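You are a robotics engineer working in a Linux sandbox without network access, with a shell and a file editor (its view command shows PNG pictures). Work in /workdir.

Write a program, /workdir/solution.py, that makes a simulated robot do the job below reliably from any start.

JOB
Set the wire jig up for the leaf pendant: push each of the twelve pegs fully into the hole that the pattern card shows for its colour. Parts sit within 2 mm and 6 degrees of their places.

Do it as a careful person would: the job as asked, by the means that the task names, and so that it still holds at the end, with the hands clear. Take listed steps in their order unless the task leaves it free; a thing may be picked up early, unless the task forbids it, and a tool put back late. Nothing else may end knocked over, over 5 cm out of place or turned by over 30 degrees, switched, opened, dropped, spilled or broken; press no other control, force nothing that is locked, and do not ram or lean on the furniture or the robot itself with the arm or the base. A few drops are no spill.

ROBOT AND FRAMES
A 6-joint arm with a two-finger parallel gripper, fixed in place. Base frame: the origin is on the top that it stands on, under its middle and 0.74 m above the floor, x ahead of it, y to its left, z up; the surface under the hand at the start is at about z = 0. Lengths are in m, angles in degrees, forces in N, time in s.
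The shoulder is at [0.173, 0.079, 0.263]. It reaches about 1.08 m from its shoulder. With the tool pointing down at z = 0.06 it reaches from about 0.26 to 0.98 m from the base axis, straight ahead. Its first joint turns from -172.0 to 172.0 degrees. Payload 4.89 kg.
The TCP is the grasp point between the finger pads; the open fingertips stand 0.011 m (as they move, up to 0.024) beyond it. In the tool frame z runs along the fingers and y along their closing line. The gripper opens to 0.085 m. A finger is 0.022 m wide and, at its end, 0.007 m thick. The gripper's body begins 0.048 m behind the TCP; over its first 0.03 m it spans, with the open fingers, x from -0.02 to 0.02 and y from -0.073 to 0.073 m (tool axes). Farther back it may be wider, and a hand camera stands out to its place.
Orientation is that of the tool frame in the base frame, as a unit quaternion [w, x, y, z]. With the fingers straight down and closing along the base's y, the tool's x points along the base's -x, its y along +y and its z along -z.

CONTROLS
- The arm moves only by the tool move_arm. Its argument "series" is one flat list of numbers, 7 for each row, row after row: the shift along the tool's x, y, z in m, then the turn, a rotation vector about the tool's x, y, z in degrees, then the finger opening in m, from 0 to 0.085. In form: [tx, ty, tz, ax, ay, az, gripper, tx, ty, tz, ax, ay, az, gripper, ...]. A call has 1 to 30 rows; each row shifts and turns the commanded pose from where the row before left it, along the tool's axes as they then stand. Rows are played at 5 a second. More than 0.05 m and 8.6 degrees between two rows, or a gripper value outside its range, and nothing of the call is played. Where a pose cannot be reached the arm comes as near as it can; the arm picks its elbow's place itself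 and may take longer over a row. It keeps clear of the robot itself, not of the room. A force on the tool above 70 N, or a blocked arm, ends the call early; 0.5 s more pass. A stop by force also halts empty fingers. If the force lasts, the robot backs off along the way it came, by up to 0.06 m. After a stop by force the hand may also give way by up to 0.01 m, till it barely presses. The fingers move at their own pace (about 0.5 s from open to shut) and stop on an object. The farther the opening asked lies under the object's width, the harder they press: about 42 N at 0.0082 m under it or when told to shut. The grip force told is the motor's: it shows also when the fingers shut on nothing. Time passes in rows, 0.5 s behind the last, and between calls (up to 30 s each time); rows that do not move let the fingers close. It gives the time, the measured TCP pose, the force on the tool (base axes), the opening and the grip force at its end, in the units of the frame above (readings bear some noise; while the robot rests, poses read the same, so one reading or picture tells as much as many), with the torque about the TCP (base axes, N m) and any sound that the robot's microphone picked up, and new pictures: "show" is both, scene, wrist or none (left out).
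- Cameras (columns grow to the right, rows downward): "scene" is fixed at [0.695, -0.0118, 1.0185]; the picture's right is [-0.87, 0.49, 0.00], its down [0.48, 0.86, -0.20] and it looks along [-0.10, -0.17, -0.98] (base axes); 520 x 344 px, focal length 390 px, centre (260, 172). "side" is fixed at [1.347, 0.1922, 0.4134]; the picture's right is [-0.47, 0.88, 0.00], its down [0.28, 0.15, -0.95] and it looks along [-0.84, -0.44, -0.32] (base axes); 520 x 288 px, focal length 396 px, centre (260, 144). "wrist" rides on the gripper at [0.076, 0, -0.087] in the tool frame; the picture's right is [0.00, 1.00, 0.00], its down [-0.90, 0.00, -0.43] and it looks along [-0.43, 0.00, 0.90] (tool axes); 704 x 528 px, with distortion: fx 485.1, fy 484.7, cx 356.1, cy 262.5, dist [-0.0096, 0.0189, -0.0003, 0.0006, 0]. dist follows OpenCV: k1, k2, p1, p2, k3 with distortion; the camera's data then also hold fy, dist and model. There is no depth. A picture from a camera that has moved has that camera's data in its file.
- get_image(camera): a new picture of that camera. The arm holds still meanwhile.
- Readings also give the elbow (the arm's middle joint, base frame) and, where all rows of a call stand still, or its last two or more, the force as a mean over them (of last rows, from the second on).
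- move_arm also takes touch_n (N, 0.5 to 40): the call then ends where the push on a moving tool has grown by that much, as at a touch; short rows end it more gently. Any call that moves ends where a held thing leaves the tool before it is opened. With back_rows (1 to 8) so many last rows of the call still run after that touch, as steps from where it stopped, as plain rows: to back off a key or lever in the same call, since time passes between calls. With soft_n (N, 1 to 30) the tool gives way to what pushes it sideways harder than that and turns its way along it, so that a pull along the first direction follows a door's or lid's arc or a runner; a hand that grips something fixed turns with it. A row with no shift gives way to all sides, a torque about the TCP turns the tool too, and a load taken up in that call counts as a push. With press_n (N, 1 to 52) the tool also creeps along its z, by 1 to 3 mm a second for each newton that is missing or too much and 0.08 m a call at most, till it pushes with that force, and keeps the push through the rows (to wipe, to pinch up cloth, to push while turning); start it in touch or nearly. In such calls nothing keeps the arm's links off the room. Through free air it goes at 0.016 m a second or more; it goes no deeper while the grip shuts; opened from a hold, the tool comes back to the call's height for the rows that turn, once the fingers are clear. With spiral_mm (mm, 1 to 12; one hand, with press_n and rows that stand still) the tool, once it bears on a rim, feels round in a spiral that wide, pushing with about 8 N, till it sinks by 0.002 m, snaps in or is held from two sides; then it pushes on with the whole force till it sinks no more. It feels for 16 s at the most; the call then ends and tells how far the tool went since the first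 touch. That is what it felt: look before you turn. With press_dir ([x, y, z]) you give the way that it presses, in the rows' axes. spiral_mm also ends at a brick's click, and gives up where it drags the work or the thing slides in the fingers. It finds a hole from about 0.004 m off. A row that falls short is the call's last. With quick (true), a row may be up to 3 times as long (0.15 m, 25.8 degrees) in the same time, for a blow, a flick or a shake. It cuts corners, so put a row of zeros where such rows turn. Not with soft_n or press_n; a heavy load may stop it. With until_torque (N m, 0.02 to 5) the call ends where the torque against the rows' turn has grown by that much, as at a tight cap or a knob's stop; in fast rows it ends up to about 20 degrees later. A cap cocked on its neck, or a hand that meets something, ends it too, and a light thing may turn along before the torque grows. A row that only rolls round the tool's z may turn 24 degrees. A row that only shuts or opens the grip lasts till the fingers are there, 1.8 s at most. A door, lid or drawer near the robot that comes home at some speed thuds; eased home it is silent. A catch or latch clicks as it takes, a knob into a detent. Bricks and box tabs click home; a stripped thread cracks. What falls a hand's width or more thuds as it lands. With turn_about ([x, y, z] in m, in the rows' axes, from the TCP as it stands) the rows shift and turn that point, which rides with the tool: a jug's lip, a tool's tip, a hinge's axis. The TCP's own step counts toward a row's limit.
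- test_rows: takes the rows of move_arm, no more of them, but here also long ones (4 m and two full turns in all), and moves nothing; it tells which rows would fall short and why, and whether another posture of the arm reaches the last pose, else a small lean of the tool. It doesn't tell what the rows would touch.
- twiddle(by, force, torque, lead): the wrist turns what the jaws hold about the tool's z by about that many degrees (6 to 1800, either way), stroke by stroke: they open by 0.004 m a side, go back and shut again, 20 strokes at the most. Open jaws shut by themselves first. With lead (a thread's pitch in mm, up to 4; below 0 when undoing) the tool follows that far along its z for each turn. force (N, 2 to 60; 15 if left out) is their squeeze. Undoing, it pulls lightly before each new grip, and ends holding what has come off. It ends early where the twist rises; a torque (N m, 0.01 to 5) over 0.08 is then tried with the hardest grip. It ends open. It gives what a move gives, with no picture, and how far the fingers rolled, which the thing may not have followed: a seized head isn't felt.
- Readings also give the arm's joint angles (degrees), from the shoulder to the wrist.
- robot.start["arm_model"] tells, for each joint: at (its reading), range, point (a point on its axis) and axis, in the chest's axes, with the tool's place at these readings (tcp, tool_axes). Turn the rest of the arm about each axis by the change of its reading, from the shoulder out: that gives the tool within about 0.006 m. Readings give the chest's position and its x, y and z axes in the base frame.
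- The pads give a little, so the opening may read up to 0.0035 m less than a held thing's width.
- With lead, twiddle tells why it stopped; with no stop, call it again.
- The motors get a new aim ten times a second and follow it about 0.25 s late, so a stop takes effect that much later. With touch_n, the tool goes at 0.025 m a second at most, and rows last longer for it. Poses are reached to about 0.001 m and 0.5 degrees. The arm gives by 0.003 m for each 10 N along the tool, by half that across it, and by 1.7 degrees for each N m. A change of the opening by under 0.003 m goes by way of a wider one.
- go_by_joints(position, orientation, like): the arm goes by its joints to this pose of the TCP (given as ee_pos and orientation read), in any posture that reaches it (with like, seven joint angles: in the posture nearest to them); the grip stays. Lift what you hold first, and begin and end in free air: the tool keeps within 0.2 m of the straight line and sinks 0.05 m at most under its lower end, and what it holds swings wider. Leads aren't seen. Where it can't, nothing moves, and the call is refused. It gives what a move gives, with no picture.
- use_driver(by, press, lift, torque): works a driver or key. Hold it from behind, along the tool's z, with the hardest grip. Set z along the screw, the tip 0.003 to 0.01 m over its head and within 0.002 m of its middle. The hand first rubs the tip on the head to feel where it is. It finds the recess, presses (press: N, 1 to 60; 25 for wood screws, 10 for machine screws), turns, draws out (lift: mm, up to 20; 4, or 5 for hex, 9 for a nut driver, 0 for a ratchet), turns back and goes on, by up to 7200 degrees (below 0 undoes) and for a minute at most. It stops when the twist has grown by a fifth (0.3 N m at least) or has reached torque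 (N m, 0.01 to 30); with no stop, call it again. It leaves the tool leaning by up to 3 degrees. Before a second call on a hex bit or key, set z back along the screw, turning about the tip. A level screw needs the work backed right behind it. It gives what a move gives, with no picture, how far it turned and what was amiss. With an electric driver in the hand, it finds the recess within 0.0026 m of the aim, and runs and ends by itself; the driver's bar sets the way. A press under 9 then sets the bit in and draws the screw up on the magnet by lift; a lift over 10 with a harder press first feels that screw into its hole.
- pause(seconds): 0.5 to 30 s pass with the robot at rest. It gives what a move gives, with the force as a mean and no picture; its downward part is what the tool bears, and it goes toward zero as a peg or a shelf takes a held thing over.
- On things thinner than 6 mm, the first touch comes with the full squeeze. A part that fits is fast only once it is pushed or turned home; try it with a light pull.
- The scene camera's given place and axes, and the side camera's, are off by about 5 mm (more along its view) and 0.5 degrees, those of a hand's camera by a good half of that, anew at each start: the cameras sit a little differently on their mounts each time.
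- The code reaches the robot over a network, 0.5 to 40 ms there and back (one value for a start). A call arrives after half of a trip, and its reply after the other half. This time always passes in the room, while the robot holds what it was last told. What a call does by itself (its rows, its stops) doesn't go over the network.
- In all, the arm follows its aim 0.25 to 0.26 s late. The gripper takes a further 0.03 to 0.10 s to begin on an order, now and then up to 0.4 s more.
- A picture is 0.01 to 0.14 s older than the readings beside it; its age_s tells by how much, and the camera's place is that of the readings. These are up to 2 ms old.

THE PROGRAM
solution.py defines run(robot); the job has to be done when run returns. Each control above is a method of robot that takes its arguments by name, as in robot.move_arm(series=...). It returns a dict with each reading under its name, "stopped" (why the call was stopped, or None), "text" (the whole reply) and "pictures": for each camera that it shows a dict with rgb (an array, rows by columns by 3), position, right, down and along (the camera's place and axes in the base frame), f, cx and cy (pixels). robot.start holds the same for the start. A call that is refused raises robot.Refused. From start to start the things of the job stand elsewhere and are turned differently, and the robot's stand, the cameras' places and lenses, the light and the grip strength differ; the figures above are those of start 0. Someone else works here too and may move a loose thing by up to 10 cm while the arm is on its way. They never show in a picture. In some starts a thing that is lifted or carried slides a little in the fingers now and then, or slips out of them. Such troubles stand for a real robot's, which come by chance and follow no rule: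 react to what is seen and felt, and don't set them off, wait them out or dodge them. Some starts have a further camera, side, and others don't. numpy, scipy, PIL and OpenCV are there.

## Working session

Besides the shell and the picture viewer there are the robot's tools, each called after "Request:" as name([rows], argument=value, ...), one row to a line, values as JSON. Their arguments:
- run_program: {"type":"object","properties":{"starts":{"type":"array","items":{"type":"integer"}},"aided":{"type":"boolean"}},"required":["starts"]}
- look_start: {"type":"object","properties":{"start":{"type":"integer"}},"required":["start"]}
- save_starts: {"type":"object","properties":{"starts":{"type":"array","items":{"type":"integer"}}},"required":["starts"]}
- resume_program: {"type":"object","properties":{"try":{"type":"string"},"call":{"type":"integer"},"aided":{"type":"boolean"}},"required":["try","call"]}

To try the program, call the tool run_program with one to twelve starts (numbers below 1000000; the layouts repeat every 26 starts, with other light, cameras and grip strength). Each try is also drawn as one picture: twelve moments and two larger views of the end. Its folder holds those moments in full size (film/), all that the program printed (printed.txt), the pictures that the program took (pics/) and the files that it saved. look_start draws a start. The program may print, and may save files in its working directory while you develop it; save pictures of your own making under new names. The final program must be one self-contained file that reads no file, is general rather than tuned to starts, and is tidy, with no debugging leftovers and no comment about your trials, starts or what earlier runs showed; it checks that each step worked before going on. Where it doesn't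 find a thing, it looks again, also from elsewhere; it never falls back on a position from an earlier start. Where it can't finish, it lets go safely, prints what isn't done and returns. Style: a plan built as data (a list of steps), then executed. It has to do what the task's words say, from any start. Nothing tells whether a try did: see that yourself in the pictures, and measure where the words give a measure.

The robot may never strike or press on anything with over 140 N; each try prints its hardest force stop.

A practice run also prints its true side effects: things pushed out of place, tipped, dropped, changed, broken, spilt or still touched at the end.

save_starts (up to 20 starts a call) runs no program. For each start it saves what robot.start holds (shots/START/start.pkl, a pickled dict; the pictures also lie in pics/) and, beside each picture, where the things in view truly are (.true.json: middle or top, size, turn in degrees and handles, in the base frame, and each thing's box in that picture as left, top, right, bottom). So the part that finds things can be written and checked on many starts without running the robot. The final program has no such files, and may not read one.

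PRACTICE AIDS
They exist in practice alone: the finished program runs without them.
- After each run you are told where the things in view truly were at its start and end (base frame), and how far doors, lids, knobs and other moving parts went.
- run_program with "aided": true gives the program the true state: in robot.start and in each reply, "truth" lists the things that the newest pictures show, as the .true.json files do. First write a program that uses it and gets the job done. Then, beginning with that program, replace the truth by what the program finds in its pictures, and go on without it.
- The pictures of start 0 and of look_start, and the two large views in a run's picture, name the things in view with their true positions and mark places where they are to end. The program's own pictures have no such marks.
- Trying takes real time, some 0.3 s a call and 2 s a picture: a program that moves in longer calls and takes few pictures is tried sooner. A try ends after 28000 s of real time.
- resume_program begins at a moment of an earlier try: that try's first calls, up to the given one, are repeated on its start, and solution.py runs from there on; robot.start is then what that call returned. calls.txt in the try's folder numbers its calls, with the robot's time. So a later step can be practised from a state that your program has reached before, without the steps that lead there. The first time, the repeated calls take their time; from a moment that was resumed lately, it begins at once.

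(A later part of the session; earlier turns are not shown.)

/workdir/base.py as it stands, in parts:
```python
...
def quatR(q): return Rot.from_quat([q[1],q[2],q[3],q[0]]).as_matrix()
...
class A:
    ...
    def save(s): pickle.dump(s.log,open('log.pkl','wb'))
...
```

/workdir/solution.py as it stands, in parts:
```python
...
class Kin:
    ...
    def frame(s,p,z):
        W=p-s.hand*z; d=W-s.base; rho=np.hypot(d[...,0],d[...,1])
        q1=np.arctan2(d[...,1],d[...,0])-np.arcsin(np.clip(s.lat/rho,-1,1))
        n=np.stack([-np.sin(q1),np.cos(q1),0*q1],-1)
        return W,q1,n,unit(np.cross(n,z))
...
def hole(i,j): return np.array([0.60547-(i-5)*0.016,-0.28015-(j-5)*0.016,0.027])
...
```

View /workdir/v/a.png

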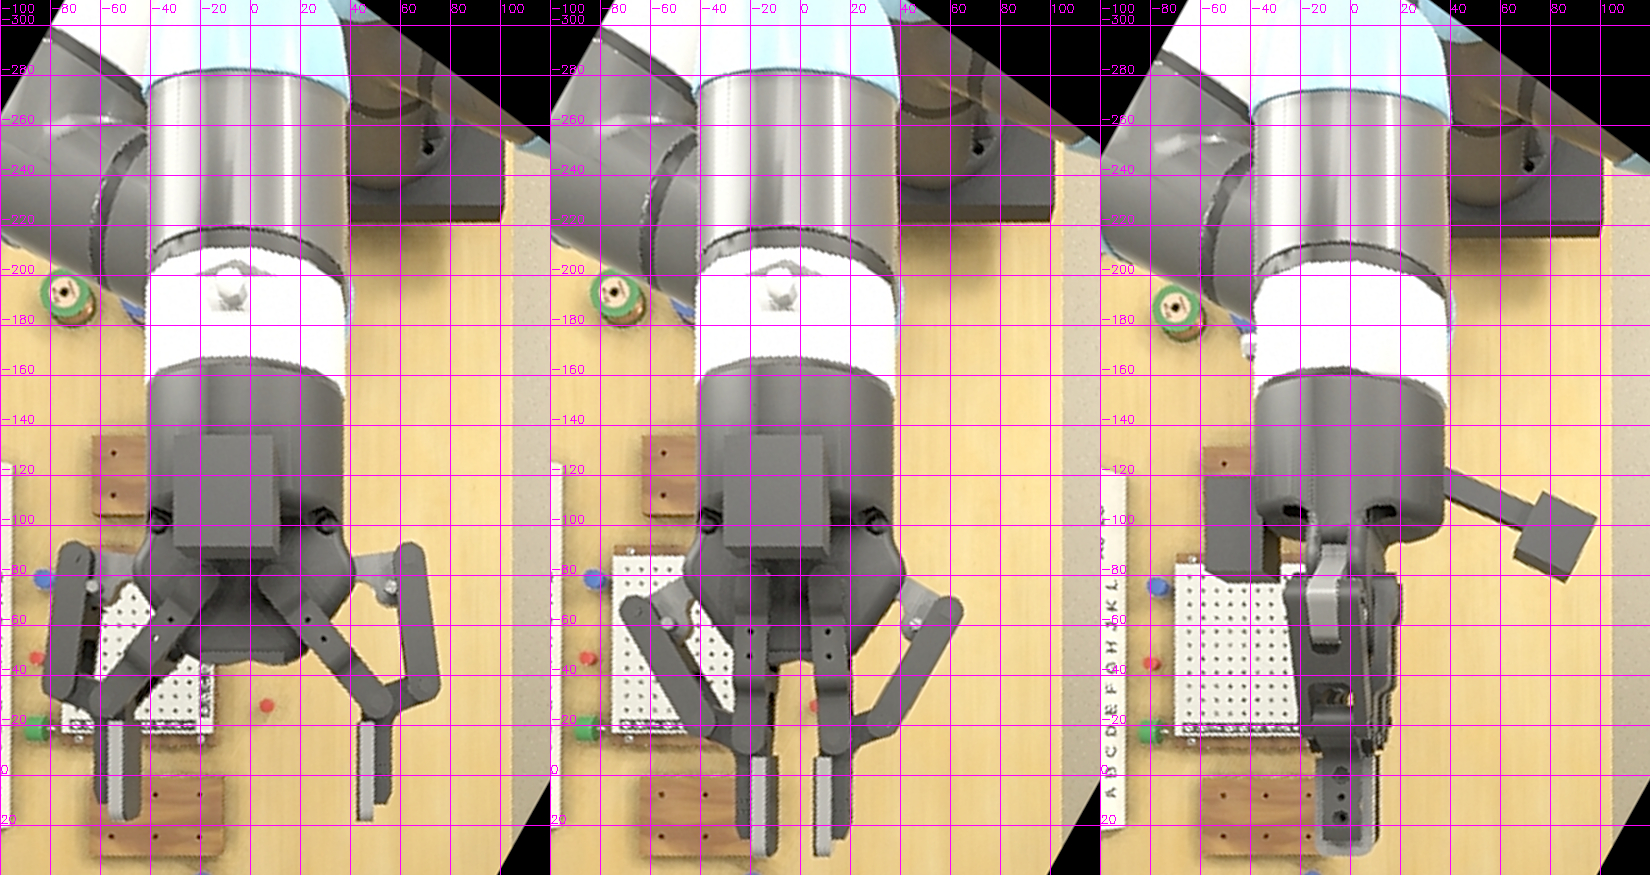

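View /workdir/v/b.png

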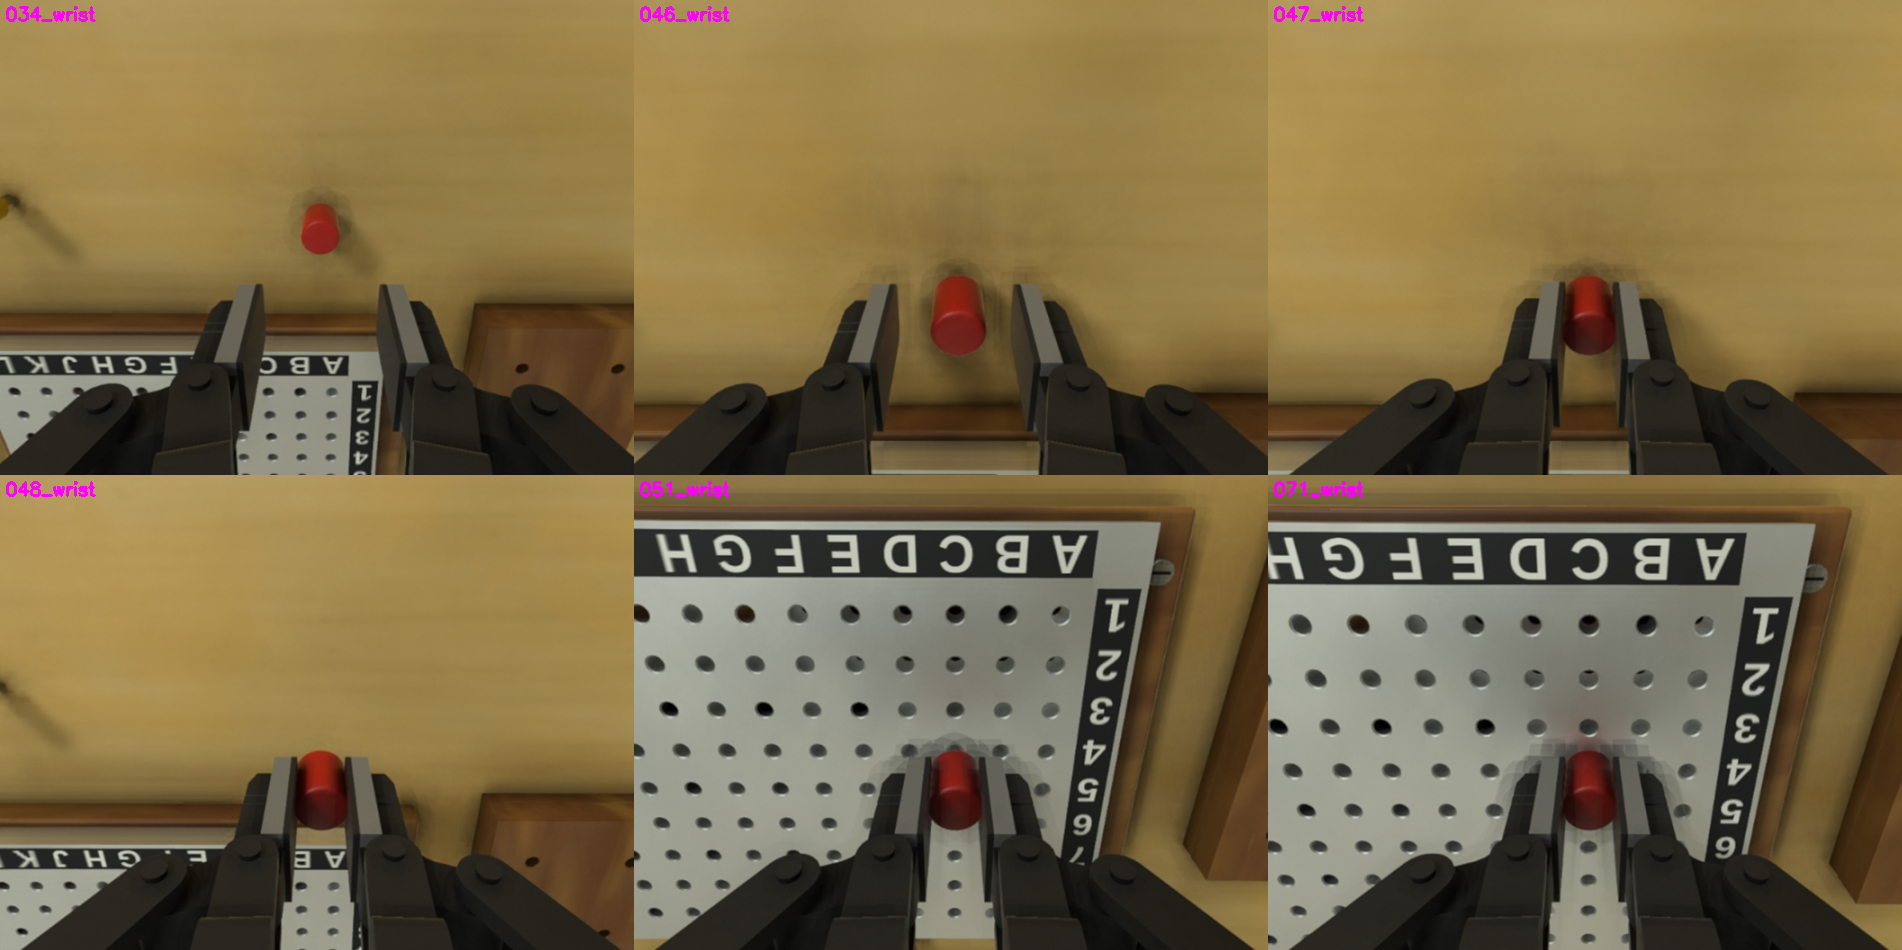

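```bash
cd /workdir; cat > chk.py <<'E'
import pickle,numpy as np,cv2
from base import *
np.set_printoptions(suppress=True,linewidth=200)
def camR(p): return np.array([p['right'],p['down'],p['along']]).T
for run in ['004','005']:
  log=pickle.load(open(f'runs/{run}_start0/log.pkl','rb'))
  for t,r in log:
    if 'wrist' not in r['pictures']: continue
    p=r['pictures']['wrist']; Rc=camR(p); R=quatR(r['orientation'])
    print(t.ljust(10),'tcp in cam',np.round(Rc.T@(np.array(r['ee_pos'])-p['position'])*1000,2),np.round(Rot.from_matrix(R.T@Rc).as_euler('zxy',degrees=True),2),r['ee_pos'],r['joint angles'][-1])
for s in range(12):
    r=pickle.load(open(f'shots/{s}/start.pkl','rb'));p=r['pictures']['wrist']; Rc=camR(p); R=quatR(r['orientation'])
    print(s,np.round(Rc.T@(np.array(r['ee_pos'])-p['position'])*1000,2),np.round(R.T@(p['position']-np.array(r['ee_pos']))*1000,1),np.round(Rot.from_matrix(R.T@Rc).as_euler('zxy',degrees=True),2),p['rgb'].shape,p['f'],p['cx'],p['cy'],p['dist'],r['pictures']['scene']['rgb'].shape,r['pictures']['scene']['f'],r['pictures']['scene'].get('dist'))
print(log[-1][1]['text'])
E
python3 chk.py
```

```text
v0         tcp in cam [ -0.02  31.4  110.8 ] [ 89.96  -0.03 -25.52] [0.5514, -0.2508, 0.2507] -41.0
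v1         tcp in cam [  0.43  31.26 110.85] [ 89.93  -0.02 -25.64] [0.6105, -0.2547, 0.12] -37.6
v2         tcp in cam [  0.41  31.35 110.8 ] [ 89.92  -0.03 -25.62] [0.6103, -0.2546, 0.0687] -37.6
v3         tcp in cam [ -0.3   31.67 110.76] [ 89.96  -0.1  -25.52] [0.6103, -0.2549, 0.12] 52.4
v4         tcp in cam [ -0.66  31.73 110.59] [ 89.95  -0.09 -25.55] [0.61, -0.2548, 0.07] 52.3
v5         tcp in cam [ -0.54  31.97 110.82] [ 89.98  -0.2  -25.38] [0.6099, -0.255, 0.1206] 97.5
v6         tcp in cam [  0.45  31.7  110.65] [ 89.92   0.1  -25.49] [0.6099, -0.2555, 0.1208] -82.9
v7         tcp in cam [  0.61  31.98 110.82] [ 89.84  -0.01 -25.51] [0.61, -0.2554, 0.1208] -137.9
v8         tcp in cam [  0.31  32.14 110.98] [ 89.87   0.03 -25.42] [0.6107, -0.2541, 0.1381] -175.7
v9         tcp in cam [  0.09  32.13 110.89] [ 89.97   0.04 -25.35] [0.6129, -0.2516, 0.1379] -175.3
v10        tcp in cam [ -0.25  31.94 111.17] [ 89.96  -0.02 -25.34] [0.6161, -0.261, 0.1321] -175.1
v11        tcp in cam [  0.07  32.21 111.11] [ 89.89  -0.08 -25.48] [0.5955, -0.2417, 0.0802] -175.0
v12        tcp in cam [  0.07  32.13 111.17] [ 89.89  -0.08 -25.48] [0.5955, -0.2417, 0.0801] -175.0
v13        tcp in cam [  0.06  32.21 111.12] [ 89.89  -0.09 -25.48] [0.5955, -0.2417, 0.0801] -175.0
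touch shut tcp in cam [ -0.12  32.31 111.25] [ 89.95   0.08 -25.43] [0.6978, -0.2342, 0.0532] -170.1
sil        tcp in cam [  0.15  31.66 111.21] [ 89.95  -0.05 -25.54] [0.7208, -0.0592, 0.6812] 0.0
sil        tcp in cam [  0.06  31.65 111.22] [ 90.05  -0.09 -25.55] [0.7208, -0.0593, 0.6812] 0.0
sil        tcp in cam [  0.15  31.66 111.21] [ 89.95  -0.05 -25.54] [0.7208, -0.0592, 0.6812] 0.0
sil        tcp in cam [  0.16  31.65 111.22] [ 89.95  -0.05 -25.55] [0.7208, -0.0592, 0.6812] 0.0
sil        tcp in cam [  0.07  31.92 110.82] [ 90.01  -0.04 -25.44] [0.7196, -0.0609, 0.6801] 89.9
pre        tcp in cam [ -0.35  31.3  110.67] [ 89.88  -0.1  -25.6 ] [0.6795, -0.1296, 0.1011] 66.0
at         tcp in cam [ -0.36  31.48 111.06] [ 89.88  -0.11 -25.58] [0.6781, -0.1292, 0.0394] 66.0
grip       tcp in cam [ -0.36  31.48 111.06] [ 89.88  -0.11 -25.58] [0.6781, -0.1292, 0.0394] 66.0
lift       tcp in cam [ -0.57  31.33 110.44] [ 89.86  -0.1  -25.58] [0.6784, -0.1278, 0.0909] 66.1
over       tcp in cam [ -0.48  31.65 110.93] [ 90.01  -0.05 -25.58] [0.653, -0.265, 0.068] 54.0
img        tcp in cam [ -0.69  31.47 110.66] [ 89.98  -0.14 -25.52] [0.6529, -0.2648, 0.0555] 54.1
0 [  0.39  31.28 110.74] [ 76.   -0.4 -86.4] [ 89.91   0.02 -25.56] (528, 704, 3) 485.1 356.1 262.5 [-0.0096  0.0189 -0.0003  0.0006  0.    ] (344, 520, 3) 390.1 None
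1 [ -0.21  31.64 110.48] [ 76.    0.1 -86.2] [ 89.97  -0.05 -25.42] (528, 704, 3) 485.1 356.1 262.5 [-0.0096  0.0189 -0.0003  0.0006  0.    ] (344, 520, 3) 368.4 None
2 [ -0.01  32.22 111.1 ] [ 76.8  -0.1 -86.5] [ 89.97  -0.02 -25.43] (528, 704, 3) 485.1 356.1 262.5 [-0.0096  0.0189 -0.0003  0.0006  0.    ] (344, 520, 3) 419.0 None
3 [  0.45  31.49 110.6 ] [ 76.   -0.4 -86.3] [ 90.04   0.02 -25.47] (528, 704, 3) 485.1 356.1 262.5 [-0.0096  0.0189 -0.0003  0.0006  0.    ] (344, 520, 3) 359.1 None
4 [ -0.28  31.49 110.52] [ 76.    0.2 -86.2] [ 89.98  -0.04 -25.5 ] (528, 704, 3) 485.1 356.1 262.5 [-0.0096  0.0189 -0.0003  0.0006  0.    ] (344, 520, 3) 472.6 None
5 [  0.18  32.2  110.87] [ 76.8  -0.3 -86.2] [ 90.06  -0.08 -25.5 ] (528, 704, 3) 485.1 356.1 262.5 [-0.0096  0.0189 -0.0003  0.0006  0.    ] (344, 520, 3) 471.9 None
6 [ -0.35  31.76 110.87] [ 76.5   0.5 -86.3] [ 90.06   0.06 -25.57] (528, 704, 3) 485.1 356.1 262.5 [-0.0096  0.0189 -0.0003  0.0006  0.    ] (344, 520, 3) 360.6 None
7 [ -0.68  31.4  110.61] [ 76.1   0.7 -86.2] [ 89.95   0.   -25.59] (528, 704, 3) 485.1 356.1 262.5 [-0.0096  0.0189 -0.0003  0.0006  0.    ] (344, 520, 3) 354.4 None
8 [ -0.06  32.3  111.29] [ 77.    0.2 -86.6] [ 90.01   0.07 -25.46] (528, 704, 3) 485.1 356.1 262.5 [-0.0096  0.0189 -0.0003  0.0006  0.    ] (344, 520, 3) 472.6 None
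9 [  0.58  31.47 110.61] [ 76.   -0.6 -86.3] [ 89.95   0.   -25.49] (528, 704, 3) 485.1 356.1 262.5 [-0.0096  0.0189 -0.0003  0.0006  0.    ] (344, 520, 3) 429.3 None
10 [  0.54  32.03 110.85] [ 76.6  -0.6 -86.3] [ 90.    -0.01 -25.48] (528, 704, 3) 485.1 356.1 262.5 [-0.0096  0.0189 -0.0003  0.0006  0.    ] (344, 520, 3) 436.6 None
11 [  0.07  31.65 110.55] [ 76.    0.  -86.3] [ 90.     0.03 -25.39] (528, 704, 3) 485.1 356.1 262.5 [-0.0096  0.0189 -0.0003  0.0006  0.    ] (344, 520, 3) 472.6 None
t: 93.3
ee_pos: [0.6529, -0.2648, 0.0555]
orientation: [0.001, 0.708, 0.707, 0.0]
wrist_force: [1.5, -2.2, 3.5]
mean force: [1.17, -2.27, 2.27]
torque: [-0.08, -0.06, -0.01]
grip_width: 0.0159
gripper_force: 42.1
joint angles: [-36.0, 39.9, 0.0, 98.1, 138.2, 90.0, 54.1]
elbow: [0.2837, -0.156, 0.589]
joints allow a turn about the tool's z of: [120.0, -230.0]
chest position: [-0.0, -0.0001, 0.2629]
chest axes: [[1.0, 0.0, 0.0001], [0.0, 1.0, 0.0], [-0.0001, 0.0, 1.0]]
```

```bash
cd /workdir; tail -3 runs/005_start0/calls.txt; cat base.py > solution.py; cat >> solution.py <<'E'
def run(robot):
    print(list(robot.start.keys()))
    a=A(robot); a.g=0
    try: go(a,robot)
    finally: a.save()
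def rel(a,robot,d,tag,hold=3,**kw):
    R=quatR(a.last['orientation'])
    rows=[list(R.T@np.array(x))+[0,0,0,a.g] for x in d]+[[0]*6+[a.g]]*hold
    r=robot.move_arm(series=[float(x) for row in rows for x in row],**kw); a.log.append((tag,r)); a.last=r
    print(tag,r['t'],r['ee_pos'],r.get('mean force',r['wrist_force']),r['grip_width'],r['text'].split('chest axes')[1][60:], [t['centre'] for t in r['truth'] if 'red jig' in t['name'] and t['centre'][2]>0.02])
def go(a,robot):
    for k in range(4): rel(a,robot,[[0,0,-0.002]],'push')
    for k in range(8): rel(a,robot,[[0,0,0.002]],'pull')
    rel(a,robot,[[0,0,0.005]]*2,'up')
    rel(a,robot,[[0.002,0,0]],'side 2mm')
    rel(a,robot,[[0,0,-0.002]]*14,'down',hold=0,touch_n=8)
    rel(a,robot,[[0,0,0.005]]*3,'up')
    rel(a,robot,[[0.0015,0,0]],'side 3.5mm')
    rel(a,robot,[[0,0,-0.002]]*14,'down',hold=0,touch_n=4)
    rel(a,robot,[],'spiral',hold=3,press_n=12,spiral_mm=5,show='wrist')
    rel(a,robot,[[0,0,0.004]],'up')
    rel(a,robot,[[0,0,0.004]],'up')
    a.g=0.024
    rel(a,robot,[],'open',show='wrist')
    rel(a,robot,[[0,0,0.01]]*4,'up',show='wrist')
E
```

```text
56 92.1 s move_arm
57 93.3 s move_arm
58 93.3 s get_image
```

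Request:
resume_program(try="005_start0", call=58, aided=true)

```text
start 0: the program ran to its end; ended at 131 s after 23 calls; force stops 0; side effects: none; picture: runs/006_start0/film.png
truly, at the start (base frame, m): green jig peg middle [0.706, -0.387, 0.015], turned -1.0 degrees; blue jig peg middle [0.536, -0.382, 0.016], turned -160.0 degrees; blue jig peg middle [0.881, -0.202, 0.016], turned -94.0 degrees; red jig peg middle [0.911, -0.271, 0.016], turned -176.0 degrees; red jig peg middle [0.626, -0.389, 0.016], turned 138.0 degrees; red jig peg middle [0.348, -0.173, 0.016], turned 35.0 degrees; red jig peg middle [0.679, -0.128, 0.016], turned 138.0 degrees; yellow jig peg middle [0.534, -0.122, 0.016], turned -15.0 degrees; yellow jig peg middle [0.899, -0.371, 0.016], turned -98.0 degrees; yellow jig peg middle [0.302, -0.262, 0.016], turned 64.0 degrees; yellow jig peg middle [0.339, -0.233, 0.016], turned -37.0 degrees; pattern card middle [0.61, -0.524, 0.133], turned 180.0 degrees; peg holder middle [0.415, -0.255, 0.011], turned -180.0 degrees; green wire reel middle [0.21, -0.36, 0.015], turned -160.0 degrees; blue wire reel middle [0.21, -0.27, 0.015], turned 180.0 degrees; red wire reel middle [0.21, -0.18, 0.015], turned -140.0 degrees
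truly, at the end (base frame, m): green jig peg middle [0.706, -0.387, 0.015], turned -1.0 degrees; blue jig peg middle [0.536, -0.382, 0.016], turned -160.0 degrees; blue jig peg middle [0.881, -0.202, 0.016], turned -94.0 degrees; red jig peg middle [0.911, -0.271, 0.016], turned -176.0 degrees; red jig peg middle [0.626, -0.389, 0.016], turned 138.0 degrees; red jig peg middle [0.348, -0.173, 0.016], turned 35.0 degrees; red jig peg middle [0.653, -0.264, 0.032], turned 136.0 degrees; yellow jig peg middle [0.534, -0.122, 0.016], turned -15.0 degrees; yellow jig peg middle [0.899, -0.371, 0.016], turned -98.0 degrees; yellow jig peg middle [0.302, -0.262, 0.016], turned 64.0 degrees; yellow jig peg middle [0.339, -0.233, 0.016], turned -37.0 degrees; peg holder middle [0.805, -0.255, 0.011], turned -180.0 degrees; pattern card middle [0.61, -0.524, 0.133], turned 180.0 degrees; peg holder middle [0.415, -0.255, 0.011], turned -180.0 degrees
.6533, -0.2648, 0.0555] [-2.79, -2.02, 6.91] 0.0159 , 1.0]] [[0.653, -0.264, 0.032]]
push 96.0 [0.6533, -0.2647, 0.0555] [-2.2, -2.62, 11.0] 0.0157 , 1.0]] [[0.653, -0.264, 0.032]]
push 97.3 [0.6532, -0.2648, 0.0554] [-2.16, -0.24, 16.13] 0.0157 , 1.0]] [[0.653, -0.264, 0.032]]
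push 98.7 [0.6533, -0.2648, 0.0554] [-3.03, 1.15, 20.7] 0.0157 , 1.0]] [[0.653, -0.264, 0.031]]
pull 100.0 [0.6533, -0.2648, 0.0554] [-4.04, -1.09, 18.31] 0.0157 , 1.0]] [[0.653, -0.264, 0.031]]
pull 101.3 [0.6533, -0.2647, 0.0554] [-1.9, -2.59, 11.73] 0.0157 , 1.0]] [[0.653, -0.264, 0.032]]
pull 102.7 [0.6532, -0.2647, 0.0554] [-0.4, -3.79, 6.62] 0.0157 , 1.0]] [[0.653, -0.264, 0.032]]
pull 104.0 [0.6531, -0.2646, 0.0554] [0.75, -4.54, 2.19] 0.0157  [[0.653, -0.264, 0.032]]
pull 105.3 [0.6533, -0.2647, 0.0555] [-1.13, -3.37, 0.1] 0.0157  [[0.653, -0.264, 0.032]]
pull 106.7 [0.6533, -0.2646, 0.0567] [-1.07, -3.5, -1.16] 0.0157  [[0.653, -0.264, 0.033]]
pull 108.0 [0.6535, -0.2648, 0.0594] [-0.13, -1.29, -0.37] 0.0157  [[0.653, -0.264, 0.036]]
pull 109.3 [0.6527, -0.2648, 0.0618] [1.2, -2.01, -0.14] 0.0157  [[0.653, -0.264, 0.038]]
up 110.8 [0.653, -0.2642, 0.0717] [-0.21, -0.09, -0.02] 0.0157  [[0.653, -0.263, 0.048]]
side 2mm 112.2 [0.6551, -0.2644, 0.0717] [0.09, -0.16, -0.45] 0.0157  [[0.655, -0.263, 0.048]]
down 113.9 [0.6554, -0.2643, 0.0663] [0.0, 0.7, 0.8] 0.0157 d in row 6: the force on the tool changed by as much as was asked; the commanded pose now lies on the row's line, as far along as the tool got [[0.655, -0.263, 0.043]]
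up 115.6 [0.6547, -0.2651, 0.0812] [0.09, 0.06, -0.01] 0.0157  [[0.655, -0.264, 0.057]]
side 3.5mm 116.9 [0.6567, -0.2645, 0.0811] [-0.09, 0.08, 0.28] 0.0157  [[0.657, -0.263, 0.057]]
down 119.4 [0.6565, -0.2641, 0.0663] [-0.4, -0.4, 1.1] 0.0157 d in row 10: the force on the tool changed by as much as was asked; the commanded pose now lies on the row's line, as far along as the tool got [[0.656, -0.263, 0.043]]
spiral 124.9 [0.653, -0.2646, 0.0555] [-0.53, -0.35, 7.39] 0.0157 d in row 3: it sank and bears again, or is held from two sides; the commanded pose is now the measured one [[0.653, -0.264, 0.032]]
up 126.3 [0.6531, -0.2649, 0.0587] [-0.09, 0.07, -0.44] 0.0157  [[0.653, -0.264, 0.035]]
up 127.6 [0.653, -0.2647, 0.0633] [-0.29, 0.44, -0.27] 0.0157  [[0.653, -0.264, 0.039]]
open 128.9 [0.6529, -0.2647, 0.0632] [0.13, 0.04, 0.0] 0.0244  [[0.653, -0.264, 0.032]]
up 130.9 [0.6532, -0.2641, 0.1034] [-0.12, 0.05, 0.08] 0.0244  [[0.653, -0.264, 0.032]]
```

```bash
cd /workdir; mkdir -p src
cat > src/10_core.py <<'E'
"""Sets a wire jig up: every peg goes into the hole that the pattern card shows for its colour.

The hand camera is calibrated on the jig's grid of holes, the card is read, and a plan is made
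with one step for each marked hole. A step finds a peg of the right colour, turns it pin-down
by regrasping if need be, pushes it home and checks it.

Lengths are in metres and angles in degrees. A tool pose is a position and a rotation matrix.
"""
import itertools
from dataclasses import dataclass, field

import cv2
import numpy as np
from scipy.optimize import least_squares
from scipy.spatial.transform import Rotation

MM = 0.001
UP = np.array([0.0, 0.0, 1.0])

# Pegs: a coloured head on a steel pin.
HEAD_RADIUS = {"green": 15 * MM, "blue": 11 * MM, "red": 8 * MM, "yellow": 6 * MM}
HEAD_HALF = 10 * MM
PIN_LENGTH, PIN_RADIUS = 11 * MM, 2.5 * MM

# The jig. Its frame lies on the table under the middle hole, x along the letters, y along the numbers.
COLUMNS, ROWS, PITCH = "ABCDEFGHJKL", 9, 16 * MM
PLATE_TOP, BOARD_TOP = 27 * MM, 15 * MM
PLATE = np.array([[-105, -90], [95, 80]]) * MM
BOARD = np.array([[-120, -94], [110, 84]]) * MM
LABEL_STRIPS = np.array([[[-103, -72], [-90, 72]], [[-88, -88], [88, -75]]]) * MM
GRID = np.array([(i - len(COLUMNS) // 2, j - ROWS // 2) for j in range(ROWS) for i in range(len(COLUMNS))])
HOLE_NAMES = [f"{letter}{j + 1}" for j in range(ROWS) for letter in COLUMNS]

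# The hand camera on its mount, in the tool frame.
CAMERA_PLACE = np.array([76.4, 0.0, -86.4]) * MM
CAMERA_AXES = Rotation.from_euler("zy", [90, -25.5], degrees=True).as_matrix()


class Trouble(Exception):
    """Something did not go as planned."""


# ---------------------------------------------------------------- geometry

def unit(v):
    return v / np.maximum(np.linalg.norm(v, axis=-1, keepdims=True), 1e-12)


def dot(a, b):
    return np.sum(a * b, axis=-1)


def norm(v):
    return np.sqrt(dot(v, v))


def angle(a, b):
    return np.degrees(np.arccos(np.clip(dot(unit(a), unit(b)), -1, 1)))


def heading(degrees):
    t = np.radians(degrees)
    return np.stack([np.cos(t), np.sin(t), np.zeros_like(t)], -1)


def turn(axis, degrees):
    return Rotation.from_rotvec(unit(np.asarray(axis, float)) * np.radians(degrees)).as_matrix()


def apply(rotation, v):
    return np.einsum("...ij,...j->...i", rotation, v)


def combinations(*values):
    """Every combination of the values, as one flat array for each list."""
    return [a.ravel() for a in np.meshgrid(*values, indexing="ij")]


@dataclass
class Frame:
    origin: np.ndarray
    axes: np.ndarray

    @classmethod
    def level(cls, x, y, yaw):
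        return cls(np.array([x, y, 0.0]), turn(UP, yaw))

    @property
    def yaw(self):
        return np.degrees(np.arctan2(self.axes[1, 0], self.axes[0, 0]))

    def world(self, local):
        return self.origin + np.asarray(local) @ self.axes.T

    def local(self, world):
        return (world - self.origin) @ self.axes


BASE = Frame(np.zeros(3), np.eye(3))


def hole_places(jig):
    return jig.world(np.c_[GRID * PITCH, np.full(len(GRID), PLATE_TOP)])


class Kinematics:
    """Closed-form joint angles of the arm, in the elbow-up posture that it starts in."""

    def __init__(self, start):
        model, chest = start["arm_model"], np.array(start["chest position"])
        points, tcp = np.array(model["point"]) + chest, np.array(model["tcp"]) + chest
        across, along = np.array(model["axis"][1]), np.array(model["tool_axes"][2])
        self.base = points[0]
        self.hand = (tcp - points[5]) @ along
        wrist = tcp - self.hand * along
        self.offset = (wrist - self.base) @ across
        plane = np.array([np.cross(across, UP), UP])
        chain = (np.array([points[1], points[3], points[4], wrist]) - self.base) @ plane.T
        self.shoulder = chain[0]
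        self.upper, self.fore, self.link = norm(np.diff(chain, axis=0))
        self.ranges = np.delete(np.array(model["range"]), 2, axis=0)

    def wrist(self, position, along):
        """The wrist centre, the axis of the arm's hinges and the axis of the fifth joint."""
        centre = position - self.hand * along
        d = centre - self.base
        swing = np.arctan2(d[..., 1], d[..., 0]) - np.arcsin(np.clip(self.offset / norm(d[..., :2]), -1, 1))
        across = heading(np.degrees(swing) + 90)
        return centre, across, unit(np.cross(across, along))

    def joints(self, position, rotation):
        along, side = rotation[..., 2], rotation[..., 0]
        centre, across, fifth = self.wrist(position, along)
        out = np.cross(across, UP)
        reach = centre + self.link * fifth - self.base
        dx, dz = dot(reach, out) - self.shoulder[0], reach[..., 2] - self.shoulder[1]
        bend = (dx ** 2 + dz ** 2 - self.upper ** 2 - self.fore ** 2) / (2 * self.upper * self.fore)
        elbow = np.arccos(np.clip(bend, -1, 1))
        lift = np.arctan2(dx, dz) - np.arctan2(self.fore * np.sin(elbow), self.upper + self.fore * np.cos(elbow))
        pitch = lift + elbow - np.arctan2(-dot(fifth, out), -fifth[..., 2]) + np.pi / 2
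        roll = np.arctan2(dot(np.cross(fifth, side), along), dot(fifth, side))
        return np.degrees(np.stack([np.arctan2(out[..., 1], out[..., 0]), lift, elbow, pitch,
                                    np.arccos(np.clip(dot(across, along), -1, 1)), roll], -1))

    def reaches(self, position, rotation, slack=0.0):
        q = self.joints(position, rotation)
        margin = np.array([5, 5, 8, 5, 5, 10]) + slack
        inside = ((q > self.ranges[:, 0] + margin) & (q < self.ranges[:, 1] - margin)).all(-1)
        return inside & (np.abs(q[..., 4] - 90) < 62) & (q[..., 2] < 150)

    def orient(self, position, along, roll):
        """The tool's rotation that has the fingers along a direction and the last joint at roll."""
        fifth, t = self.wrist(position, along)[2], np.radians(roll)[..., None]
        side = fifth * np.cos(t) + np.cross(along, fifth) * np.sin(t)
        return np.stack([side, np.cross(along, side), along], -1)

    def between(self, start, goal, share):
        """Poses on the straight way from start to goal; the last joint never passes its stop."""
        t = np.asarray(share)[:, None]
        position = (1 - t) * start[0] + t * goal[0]
        roll = (1 - t[:, 0]) * self.joints(*start)[5] + t[:, 0] * self.joints(*goal)[5]
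        return position, self.orient(position, unit((1 - t) * start[1][:, 2] + t * goal[1][:, 2]), roll)
E
cat > src/30_view.py <<'E'


# ---------------------------------------------------------------- pictures

class View:
    """A picture with its camera."""

    def __init__(self, picture):
        self.rgb = np.asarray(picture["rgb"], np.float32)
        self.size = np.array(self.rgb.shape[1::-1])
        self.focal = np.array([picture["f"], picture.get("fy", picture["f"])])
        self.centre = np.array([picture["cx"], picture["cy"]])
        self.lens = np.asarray(picture.get("dist", np.zeros(5)), float)
        axes = Rotation.from_matrix(np.array([picture["right"], picture["down"], picture["along"]]).T)
        self.given = Frame(np.array(picture["position"], float), axes.as_matrix())
        self.camera = self.given

    def correct(self, mount):
        """Apply the calibrated error of the mount: a shift and a rotation vector in the camera's axes."""
        self.camera = Frame(self.given.world(mount[:3]), self.given.axes @ Rotation.from_rotvec(mount[3:]).as_matrix())

    def project(self, points):
        local = self.camera.local(points)
        x, y = np.moveaxis(np.clip(local[..., :2] / np.maximum(local[..., 2:], 1e-4), -3, 3), -1, 0)
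        k1, k2, p1, p2, k3 = self.lens
        r2 = x * x + y * y
        radial = 1 + r2 * (k1 + r2 * (k2 + r2 * k3))
        return self.centre + self.focal * np.stack([x * radial + 2 * p1 * x * y + p2 * (r2 + 2 * x * x),
                                                    y * radial + 2 * p2 * x * y + p1 * (r2 + 2 * y * y)], -1)

    def rays(self, pixels):
        matrix = np.array([[self.focal[0], 0, self.centre[0]], [0, self.focal[1], self.centre[1]], [0, 0, 1]])
        flat = cv2.undistortPoints(np.asarray(pixels, float).reshape(-1, 1, 2), matrix, self.lens)[:, 0]
        return unit(np.c_[flat, np.ones(len(flat))]) @ self.camera.axes.T

    def at_height(self, pixels, height):
        rays = self.rays(pixels)
        return self.camera.origin + rays * ((height - self.camera.origin[2]) / np.minimum(rays[:, 2], -0.05))[:, None]

    def shows(self, pixels, border=1):
        return ((pixels >= border) & (pixels <= self.size - 1 - border)).all(-1)

    def from_above(self, image, frame, corners, height, step, fill=0):
        """The image as it lies on a level plane; columns run along the frame's x, rows along its y."""
        x, y = np.meshgrid(*(np.arange(low, high, step) for low, high in np.transpose(corners)))
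        pixels = self.project(frame.world(np.stack([x, y, np.full_like(x, height)], -1))).astype(np.float32)
        return cv2.remap(image, pixels[..., 0], pixels[..., 1], cv2.INTER_LINEAR, borderValue=fill)


def best_match(image, template, yaws):
    """Score, column, row and yaw at which the turned square template fits the image best."""
    middle, found = (len(template) - 1) / 2, []
    for yaw in yaws:
        matrix = cv2.getRotationMatrix2D((middle, middle), -float(yaw), 1)
        turned = cv2.warpAffine(template, matrix, template.shape, borderMode=cv2.BORDER_REPLICATE)
        _, score, _, place = cv2.minMaxLoc(cv2.matchTemplate(image, turned, cv2.TM_CCOEFF_NORMED))
        found.append((score, place[0] + middle, place[1] + middle, yaw))
    return max(found)
E
cat > src/40_jig.py <<'E'


# ---------------------------------------------------------------- finding the jig

def jig_template(step, half=0.13):
    """How pale the jig looks from above, centred on its middle hole."""
    count = 2 * round(half / step) + 1
    ticks = (np.arange(4 * count) - (4 * count - 1) / 2) * step / 4
    points = np.stack(np.meshgrid(ticks, ticks), -1)
    image = np.full(points.shape[:2], 0.35, np.float32)
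    for (low, high), value in [(BOARD, 0.2), (PLATE, 1.0), (LABEL_STRIPS[0], 0.35), (LABEL_STRIPS[1], 0.35)]:
        image[((points > low) & (points < high)).all(-1)] = value
    nearest = np.clip(np.round(points / PITCH), GRID.min(0), GRID.max(0)) * PITCH
    image[norm(points - nearest) < 3 * MM] = 0.3
    return cv2.resize(image, (count, count), interpolation=cv2.INTER_AREA)


def match_jig(view, frame, corners, step, yaws):
    """The jig's frame within a region of a picture, and how well it fits."""
    pale = view.rgb.min(-1)
    image = view.from_above(pale, frame, corners, PLATE_TOP, step, float(np.median(pale)))
    score, column, row, yaw = best_match(image, jig_template(step), yaws)
    place = frame.world([corners[0][0] + column * step, corners[0][1] + row * step, 0])
    return Frame.level(place[0], place[1], frame.yaw + yaw), score


def search_jig(view):
    """The jig, wherever it stands in the picture and however it is turned."""
    width, height = view.size
    seen = view.at_height([(0, 0), (width, 0), (0, height), (width, height)], PLATE_TOP)[:, :2]
    corners = np.clip([seen.min(0), seen.max(0)], -1.1, 1.1) + [[-0.14], [0.14]]
    return match_jig(view, BASE, corners, 4 * MM, np.arange(0, 360, 3))


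def refine_jig(view, jig):
    return match_jig(view, jig, [[-0.165, -0.165], [0.165, 0.165]], 1 * MM, np.arange(-5, 5.1, 0.5))


def dark_spots(view, widest):
    """Centres of the small round spots that are darker than their surroundings."""
    grey = cv2.GaussianBlur(view.rgb.mean(-1), (0, 0), 0.7)
    around = cv2.morphologyEx(grey, cv2.MORPH_CLOSE, cv2.getStructuringElement(cv2.MORPH_ELLIPSE, (widest, widest)))
    _, _, stats, centres = cv2.connectedComponentsWithStats((grey < 0.82 * around).astype(np.uint8))
    width, height, area = stats[:, 2], stats[:, 3], stats[:, 4]
    return centres[(area > 8) & (area < 0.8 * widest ** 2) & (area > 0.6 * width * height)]


def nearest_spots(pixels, spots):
    gaps = norm(pixels[:, None] - spots[None])
    return spots[gaps.argmin(1)], gaps.min(1)


def calibrate(views, guesses):
    """The jig's frame and the camera mount's error that explain the holes in all views."""
    pairs = []
    for view, guess in zip(views, guesses):
        spots = dark_spots(view, 25)
        expected = view.project(hole_places(guess))
        for tolerance in (7, 3, 2):
            seen, gaps = nearest_spots(expected, spots)
            found = gaps < tolerance
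            if found.sum() < 40:
                raise Trouble("too few of the jig's holes can be seen")
            warp = cv2.findHomography(expected[found], seen[found], cv2.LMEDS)[0]
            expected = cv2.perspectiveTransform(expected[None], warp)[0]
        pairs.append((view, found, seen[found]))

    def errors(x):
        holes = hole_places(Frame.level(*x[:3]))
        for view in views:
            view.correct(x[3:])
        return np.concatenate([(view.project(holes[found]) - seen).ravel() for view, found, seen in pairs] + [50 * x[3:]])

    first = np.r_[guesses[0].origin[:2], guesses[0].yaw, np.zeros(6)]
    fit = least_squares(errors, first, loss="soft_l1", f_scale=0.5, x_scale=[MM, MM, 0.1] + [MM] * 6)
    if np.sqrt(np.mean(errors(fit.x) ** 2)) > 1.0:
        raise Trouble("the views of the jig do not agree")
    return Frame.level(*fit.x[:3]), fit.x[3:]
E
cat > t_jig.py <<'E'
import pickle,json,time,sys
exec(''.join(open(f'src/{f}').read() for f in ['10_core.py','30_view.py','40_jig.py']))
np.set_printoptions(suppress=True,linewidth=200,precision=3)
print(CAMERA_AXES)
allp=[];J={}
for s in range(32):
    st=pickle.load(open(f'shots/{s}/start.pkl','rb'))
    t=time.time();jig,sc=search_jig(View(st['pictures']['scene']))
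    T={}
    for c in ['scene','wrist','side']:
        for x in json.load(open(f'shots/{s}/pics/000_{c}.true.json'))['things']: T[(x['name'],tuple(x['centre']))]=x
    P=np.array([jig.local(np.array(x['centre'])) for x in T.values() if 'jig peg' in x['name']]);allp.append(P)
    J[s]=(jig.origin,jig.yaw)
    print(s,jig.origin[:2],round(jig.yaw),round(sc,2),'%.1fs'%(time.time()-t),P.min(0)[:2],P.max(0)[:2],'base',jig.local(np.zeros(3))[:2],[jig.local(np.array(x['centre']))[:2] for x in T.values() if 'card' in x['name'] or 'red wire' in x['name']])
P=np.vstack(allp);print(P.min(0),P.max(0))
pickle.dump(J,open('jigs.pkl','wb'))
E
python3 t_jig.py | sed 's/array//g'
```

```text
[[ 0.    -0.903 -0.431]
 [ 1.     0.     0.   ]
 [ 0.    -0.431  0.903]]
0 [ 0.614 -0.281] 180 0.92 0.3s [-0.297 -0.159] [0.312 0.108] base [ 0.614 -0.281] [([0.004, 0.243]), ([ 0.404, -0.101])]
1 [ 0.261 -0.584] 135 0.87 0.2s [-0.297 -0.162] [0.204 0.14 ] base [ 0.598 -0.228] [([ 0.388, -0.099]), ([0.028, 0.236])]
2 [ 0.606 -0.28 ] 180 0.93 0.2s [-0.282 -0.163] [0.289 0.114] base [ 0.606 -0.28 ] []
3 [ 0.27  -0.724] 135 0.85 0.2s [-0.236 -0.155] [0.307 0.128] base [ 0.703 -0.321] [([ 0.393, -0.091])]
4 [0.695 0.238] -135 0.86 0.2s [-0.282 -0.138] [0.304 0.119] base [ 0.66  -0.324] []
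5 [ 0.31  -0.616] 135 0.88 0.2s [-0.299 -0.144] [0.293 0.135] base [ 0.655 -0.216] []
6 [ 0.562 -0.328] 180 0.9 0.3s [-0.289 -0.165] [0.28 0.1 ] base [ 0.562 -0.328] []
7 [ 0.307 -0.636] 135 0.89 0.2s [-0.169 -0.158] [0.316 0.096] base [ 0.667 -0.232] [([ 0.407, -0.102])]
8 [ 0.226 -0.692] 135 0.86 0.2s [-0.304 -0.146] [0.191 0.076] base [ 0.649 -0.33 ] []
9 [ 0.202 -0.595] 135 0.88 0.2s [-0.287 -0.152] [0.235 0.114] base [ 0.563 -0.278] []
10 [ 0.611 -0.237] 180 0.89 0.2s [-0.293 -0.174] [0.312 0.1  ] base [ 0.611 -0.237] [([ 0.401, -0.107])]
11 [ 0.288 -0.62 ] 135 0.91 0.3s [-0.297 -0.174] [0.268 0.094] base [ 0.642 -0.234] []
12 [ 0.759 -0.23 ] 180 0.89 0.2s [-0.298 -0.175] [0.312 0.103] base [ 0.759 -0.23 ] [([ 0.399, -0.1  ])]
13 [ 0.328 -0.66 ] 135 0.88 0.2s [-0.307 -0.169] [0.264 0.109] base [ 0.699 -0.234] [([ 0.389, -0.104])]
14 [ 0.662 -0.236] 180 0.92 0.2s [-0.279 -0.173] [0.347 0.1  ] base [ 0.662 -0.236] [([ 0.402, -0.106])]
15 [0.229 0.651] -90 0.93 0.3s [-0.301 -0.174] [0.295 0.132] base [ 0.651 -0.229] [([ 0.391, -0.099])]
16 [ 0.555 -0.225] 180 0.93 0.2s [-0.278 -0.162] [0.254 0.119] base [ 0.555 -0.225] [([0.002, 0.246])]
17 [ 0.264 -0.656] 135 0.87 0.2s [-0.276 -0.126] [0.261 0.109] base [ 0.651 -0.277] [([ 0.391, -0.097])]
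18 [ 0.262 -0.656] 135 0.87 0.2s [-0.234 -0.16 ] [0.282 0.113] base [ 0.649 -0.278] []
19 [ 0.34  -0.664] 135 0.82 0.2s [-0.284 -0.145] [0.302 0.117] base [ 0.71  -0.229] [([-0.055,  0.239])]
20 [ 0.309 -0.624] 135 0.88 0.2s [-0.273 -0.152] [0.292 0.122] base [ 0.66  -0.222] [([ 0.4  , -0.092])]
21 [ 0.547 -0.279] 180 0.92 0.2s [-0.306 -0.149] [0.292 0.109] base [ 0.547 -0.279] [([-0.014,  0.243])]
22 [ 0.226 -0.628] 135 0.86 0.2s [-0.298 -0.174] [0.257 0.11 ] base [ 0.604 -0.284] [([0.032, 0.223])]
23 [ 0.654 -0.243] 180 0.9 0.2s [-0.268 -0.168] [0.302 0.11 ] base [ 0.654 -0.243] [([-0.006,  0.231])]
24 [ 0.302 -0.616] 135 0.85 0.2s [-0.296 -0.154] [0.299 0.112] base [ 0.649 -0.222] []
25 [ 0.614 -0.274] 180 0.9 0.2s [-0.296 -0.156] [0.284 0.137] base [ 0.614 -0.274] []
26 [ 0.597 -0.288] 180 0.93 0.2s [-0.314 -0.166] [0.295 0.101] base [ 0.597 -0.288] [([-0.013,  0.236])]
27 [ 0.256 -0.584] 135 0.83 0.2s [-0.3   -0.166] [0.256 0.136] base [ 0.594 -0.232] [([0.025, 0.233]), ([ 0.384, -0.102])]
28 [ 0.605 -0.278] 180 0.89 0.2s [-0.283 -0.161] [0.288 0.116] base [ 0.605 -0.278] []
29 [ 0.263 -0.74 ] 135 0.9 0.2s [-0.23  -0.171] [0.313 0.112] base [ 0.709 -0.337] [([ 0.399, -0.107])]
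30 [0.703 0.238] -135 0.86 0.2s [-0.276 -0.143] [0.309 0.115] base [ 0.665 -0.328] [([ 0.406, -0.098])]
31 [ 0.3   -0.624] 135 0.89 0.2s [-0.3   -0.157] [0.292 0.121] base [ 0.654 -0.229] [([ 0.393, -0.099])]
[-0.314 -0.175  0.006] [0.347 0.14  0.027]
```

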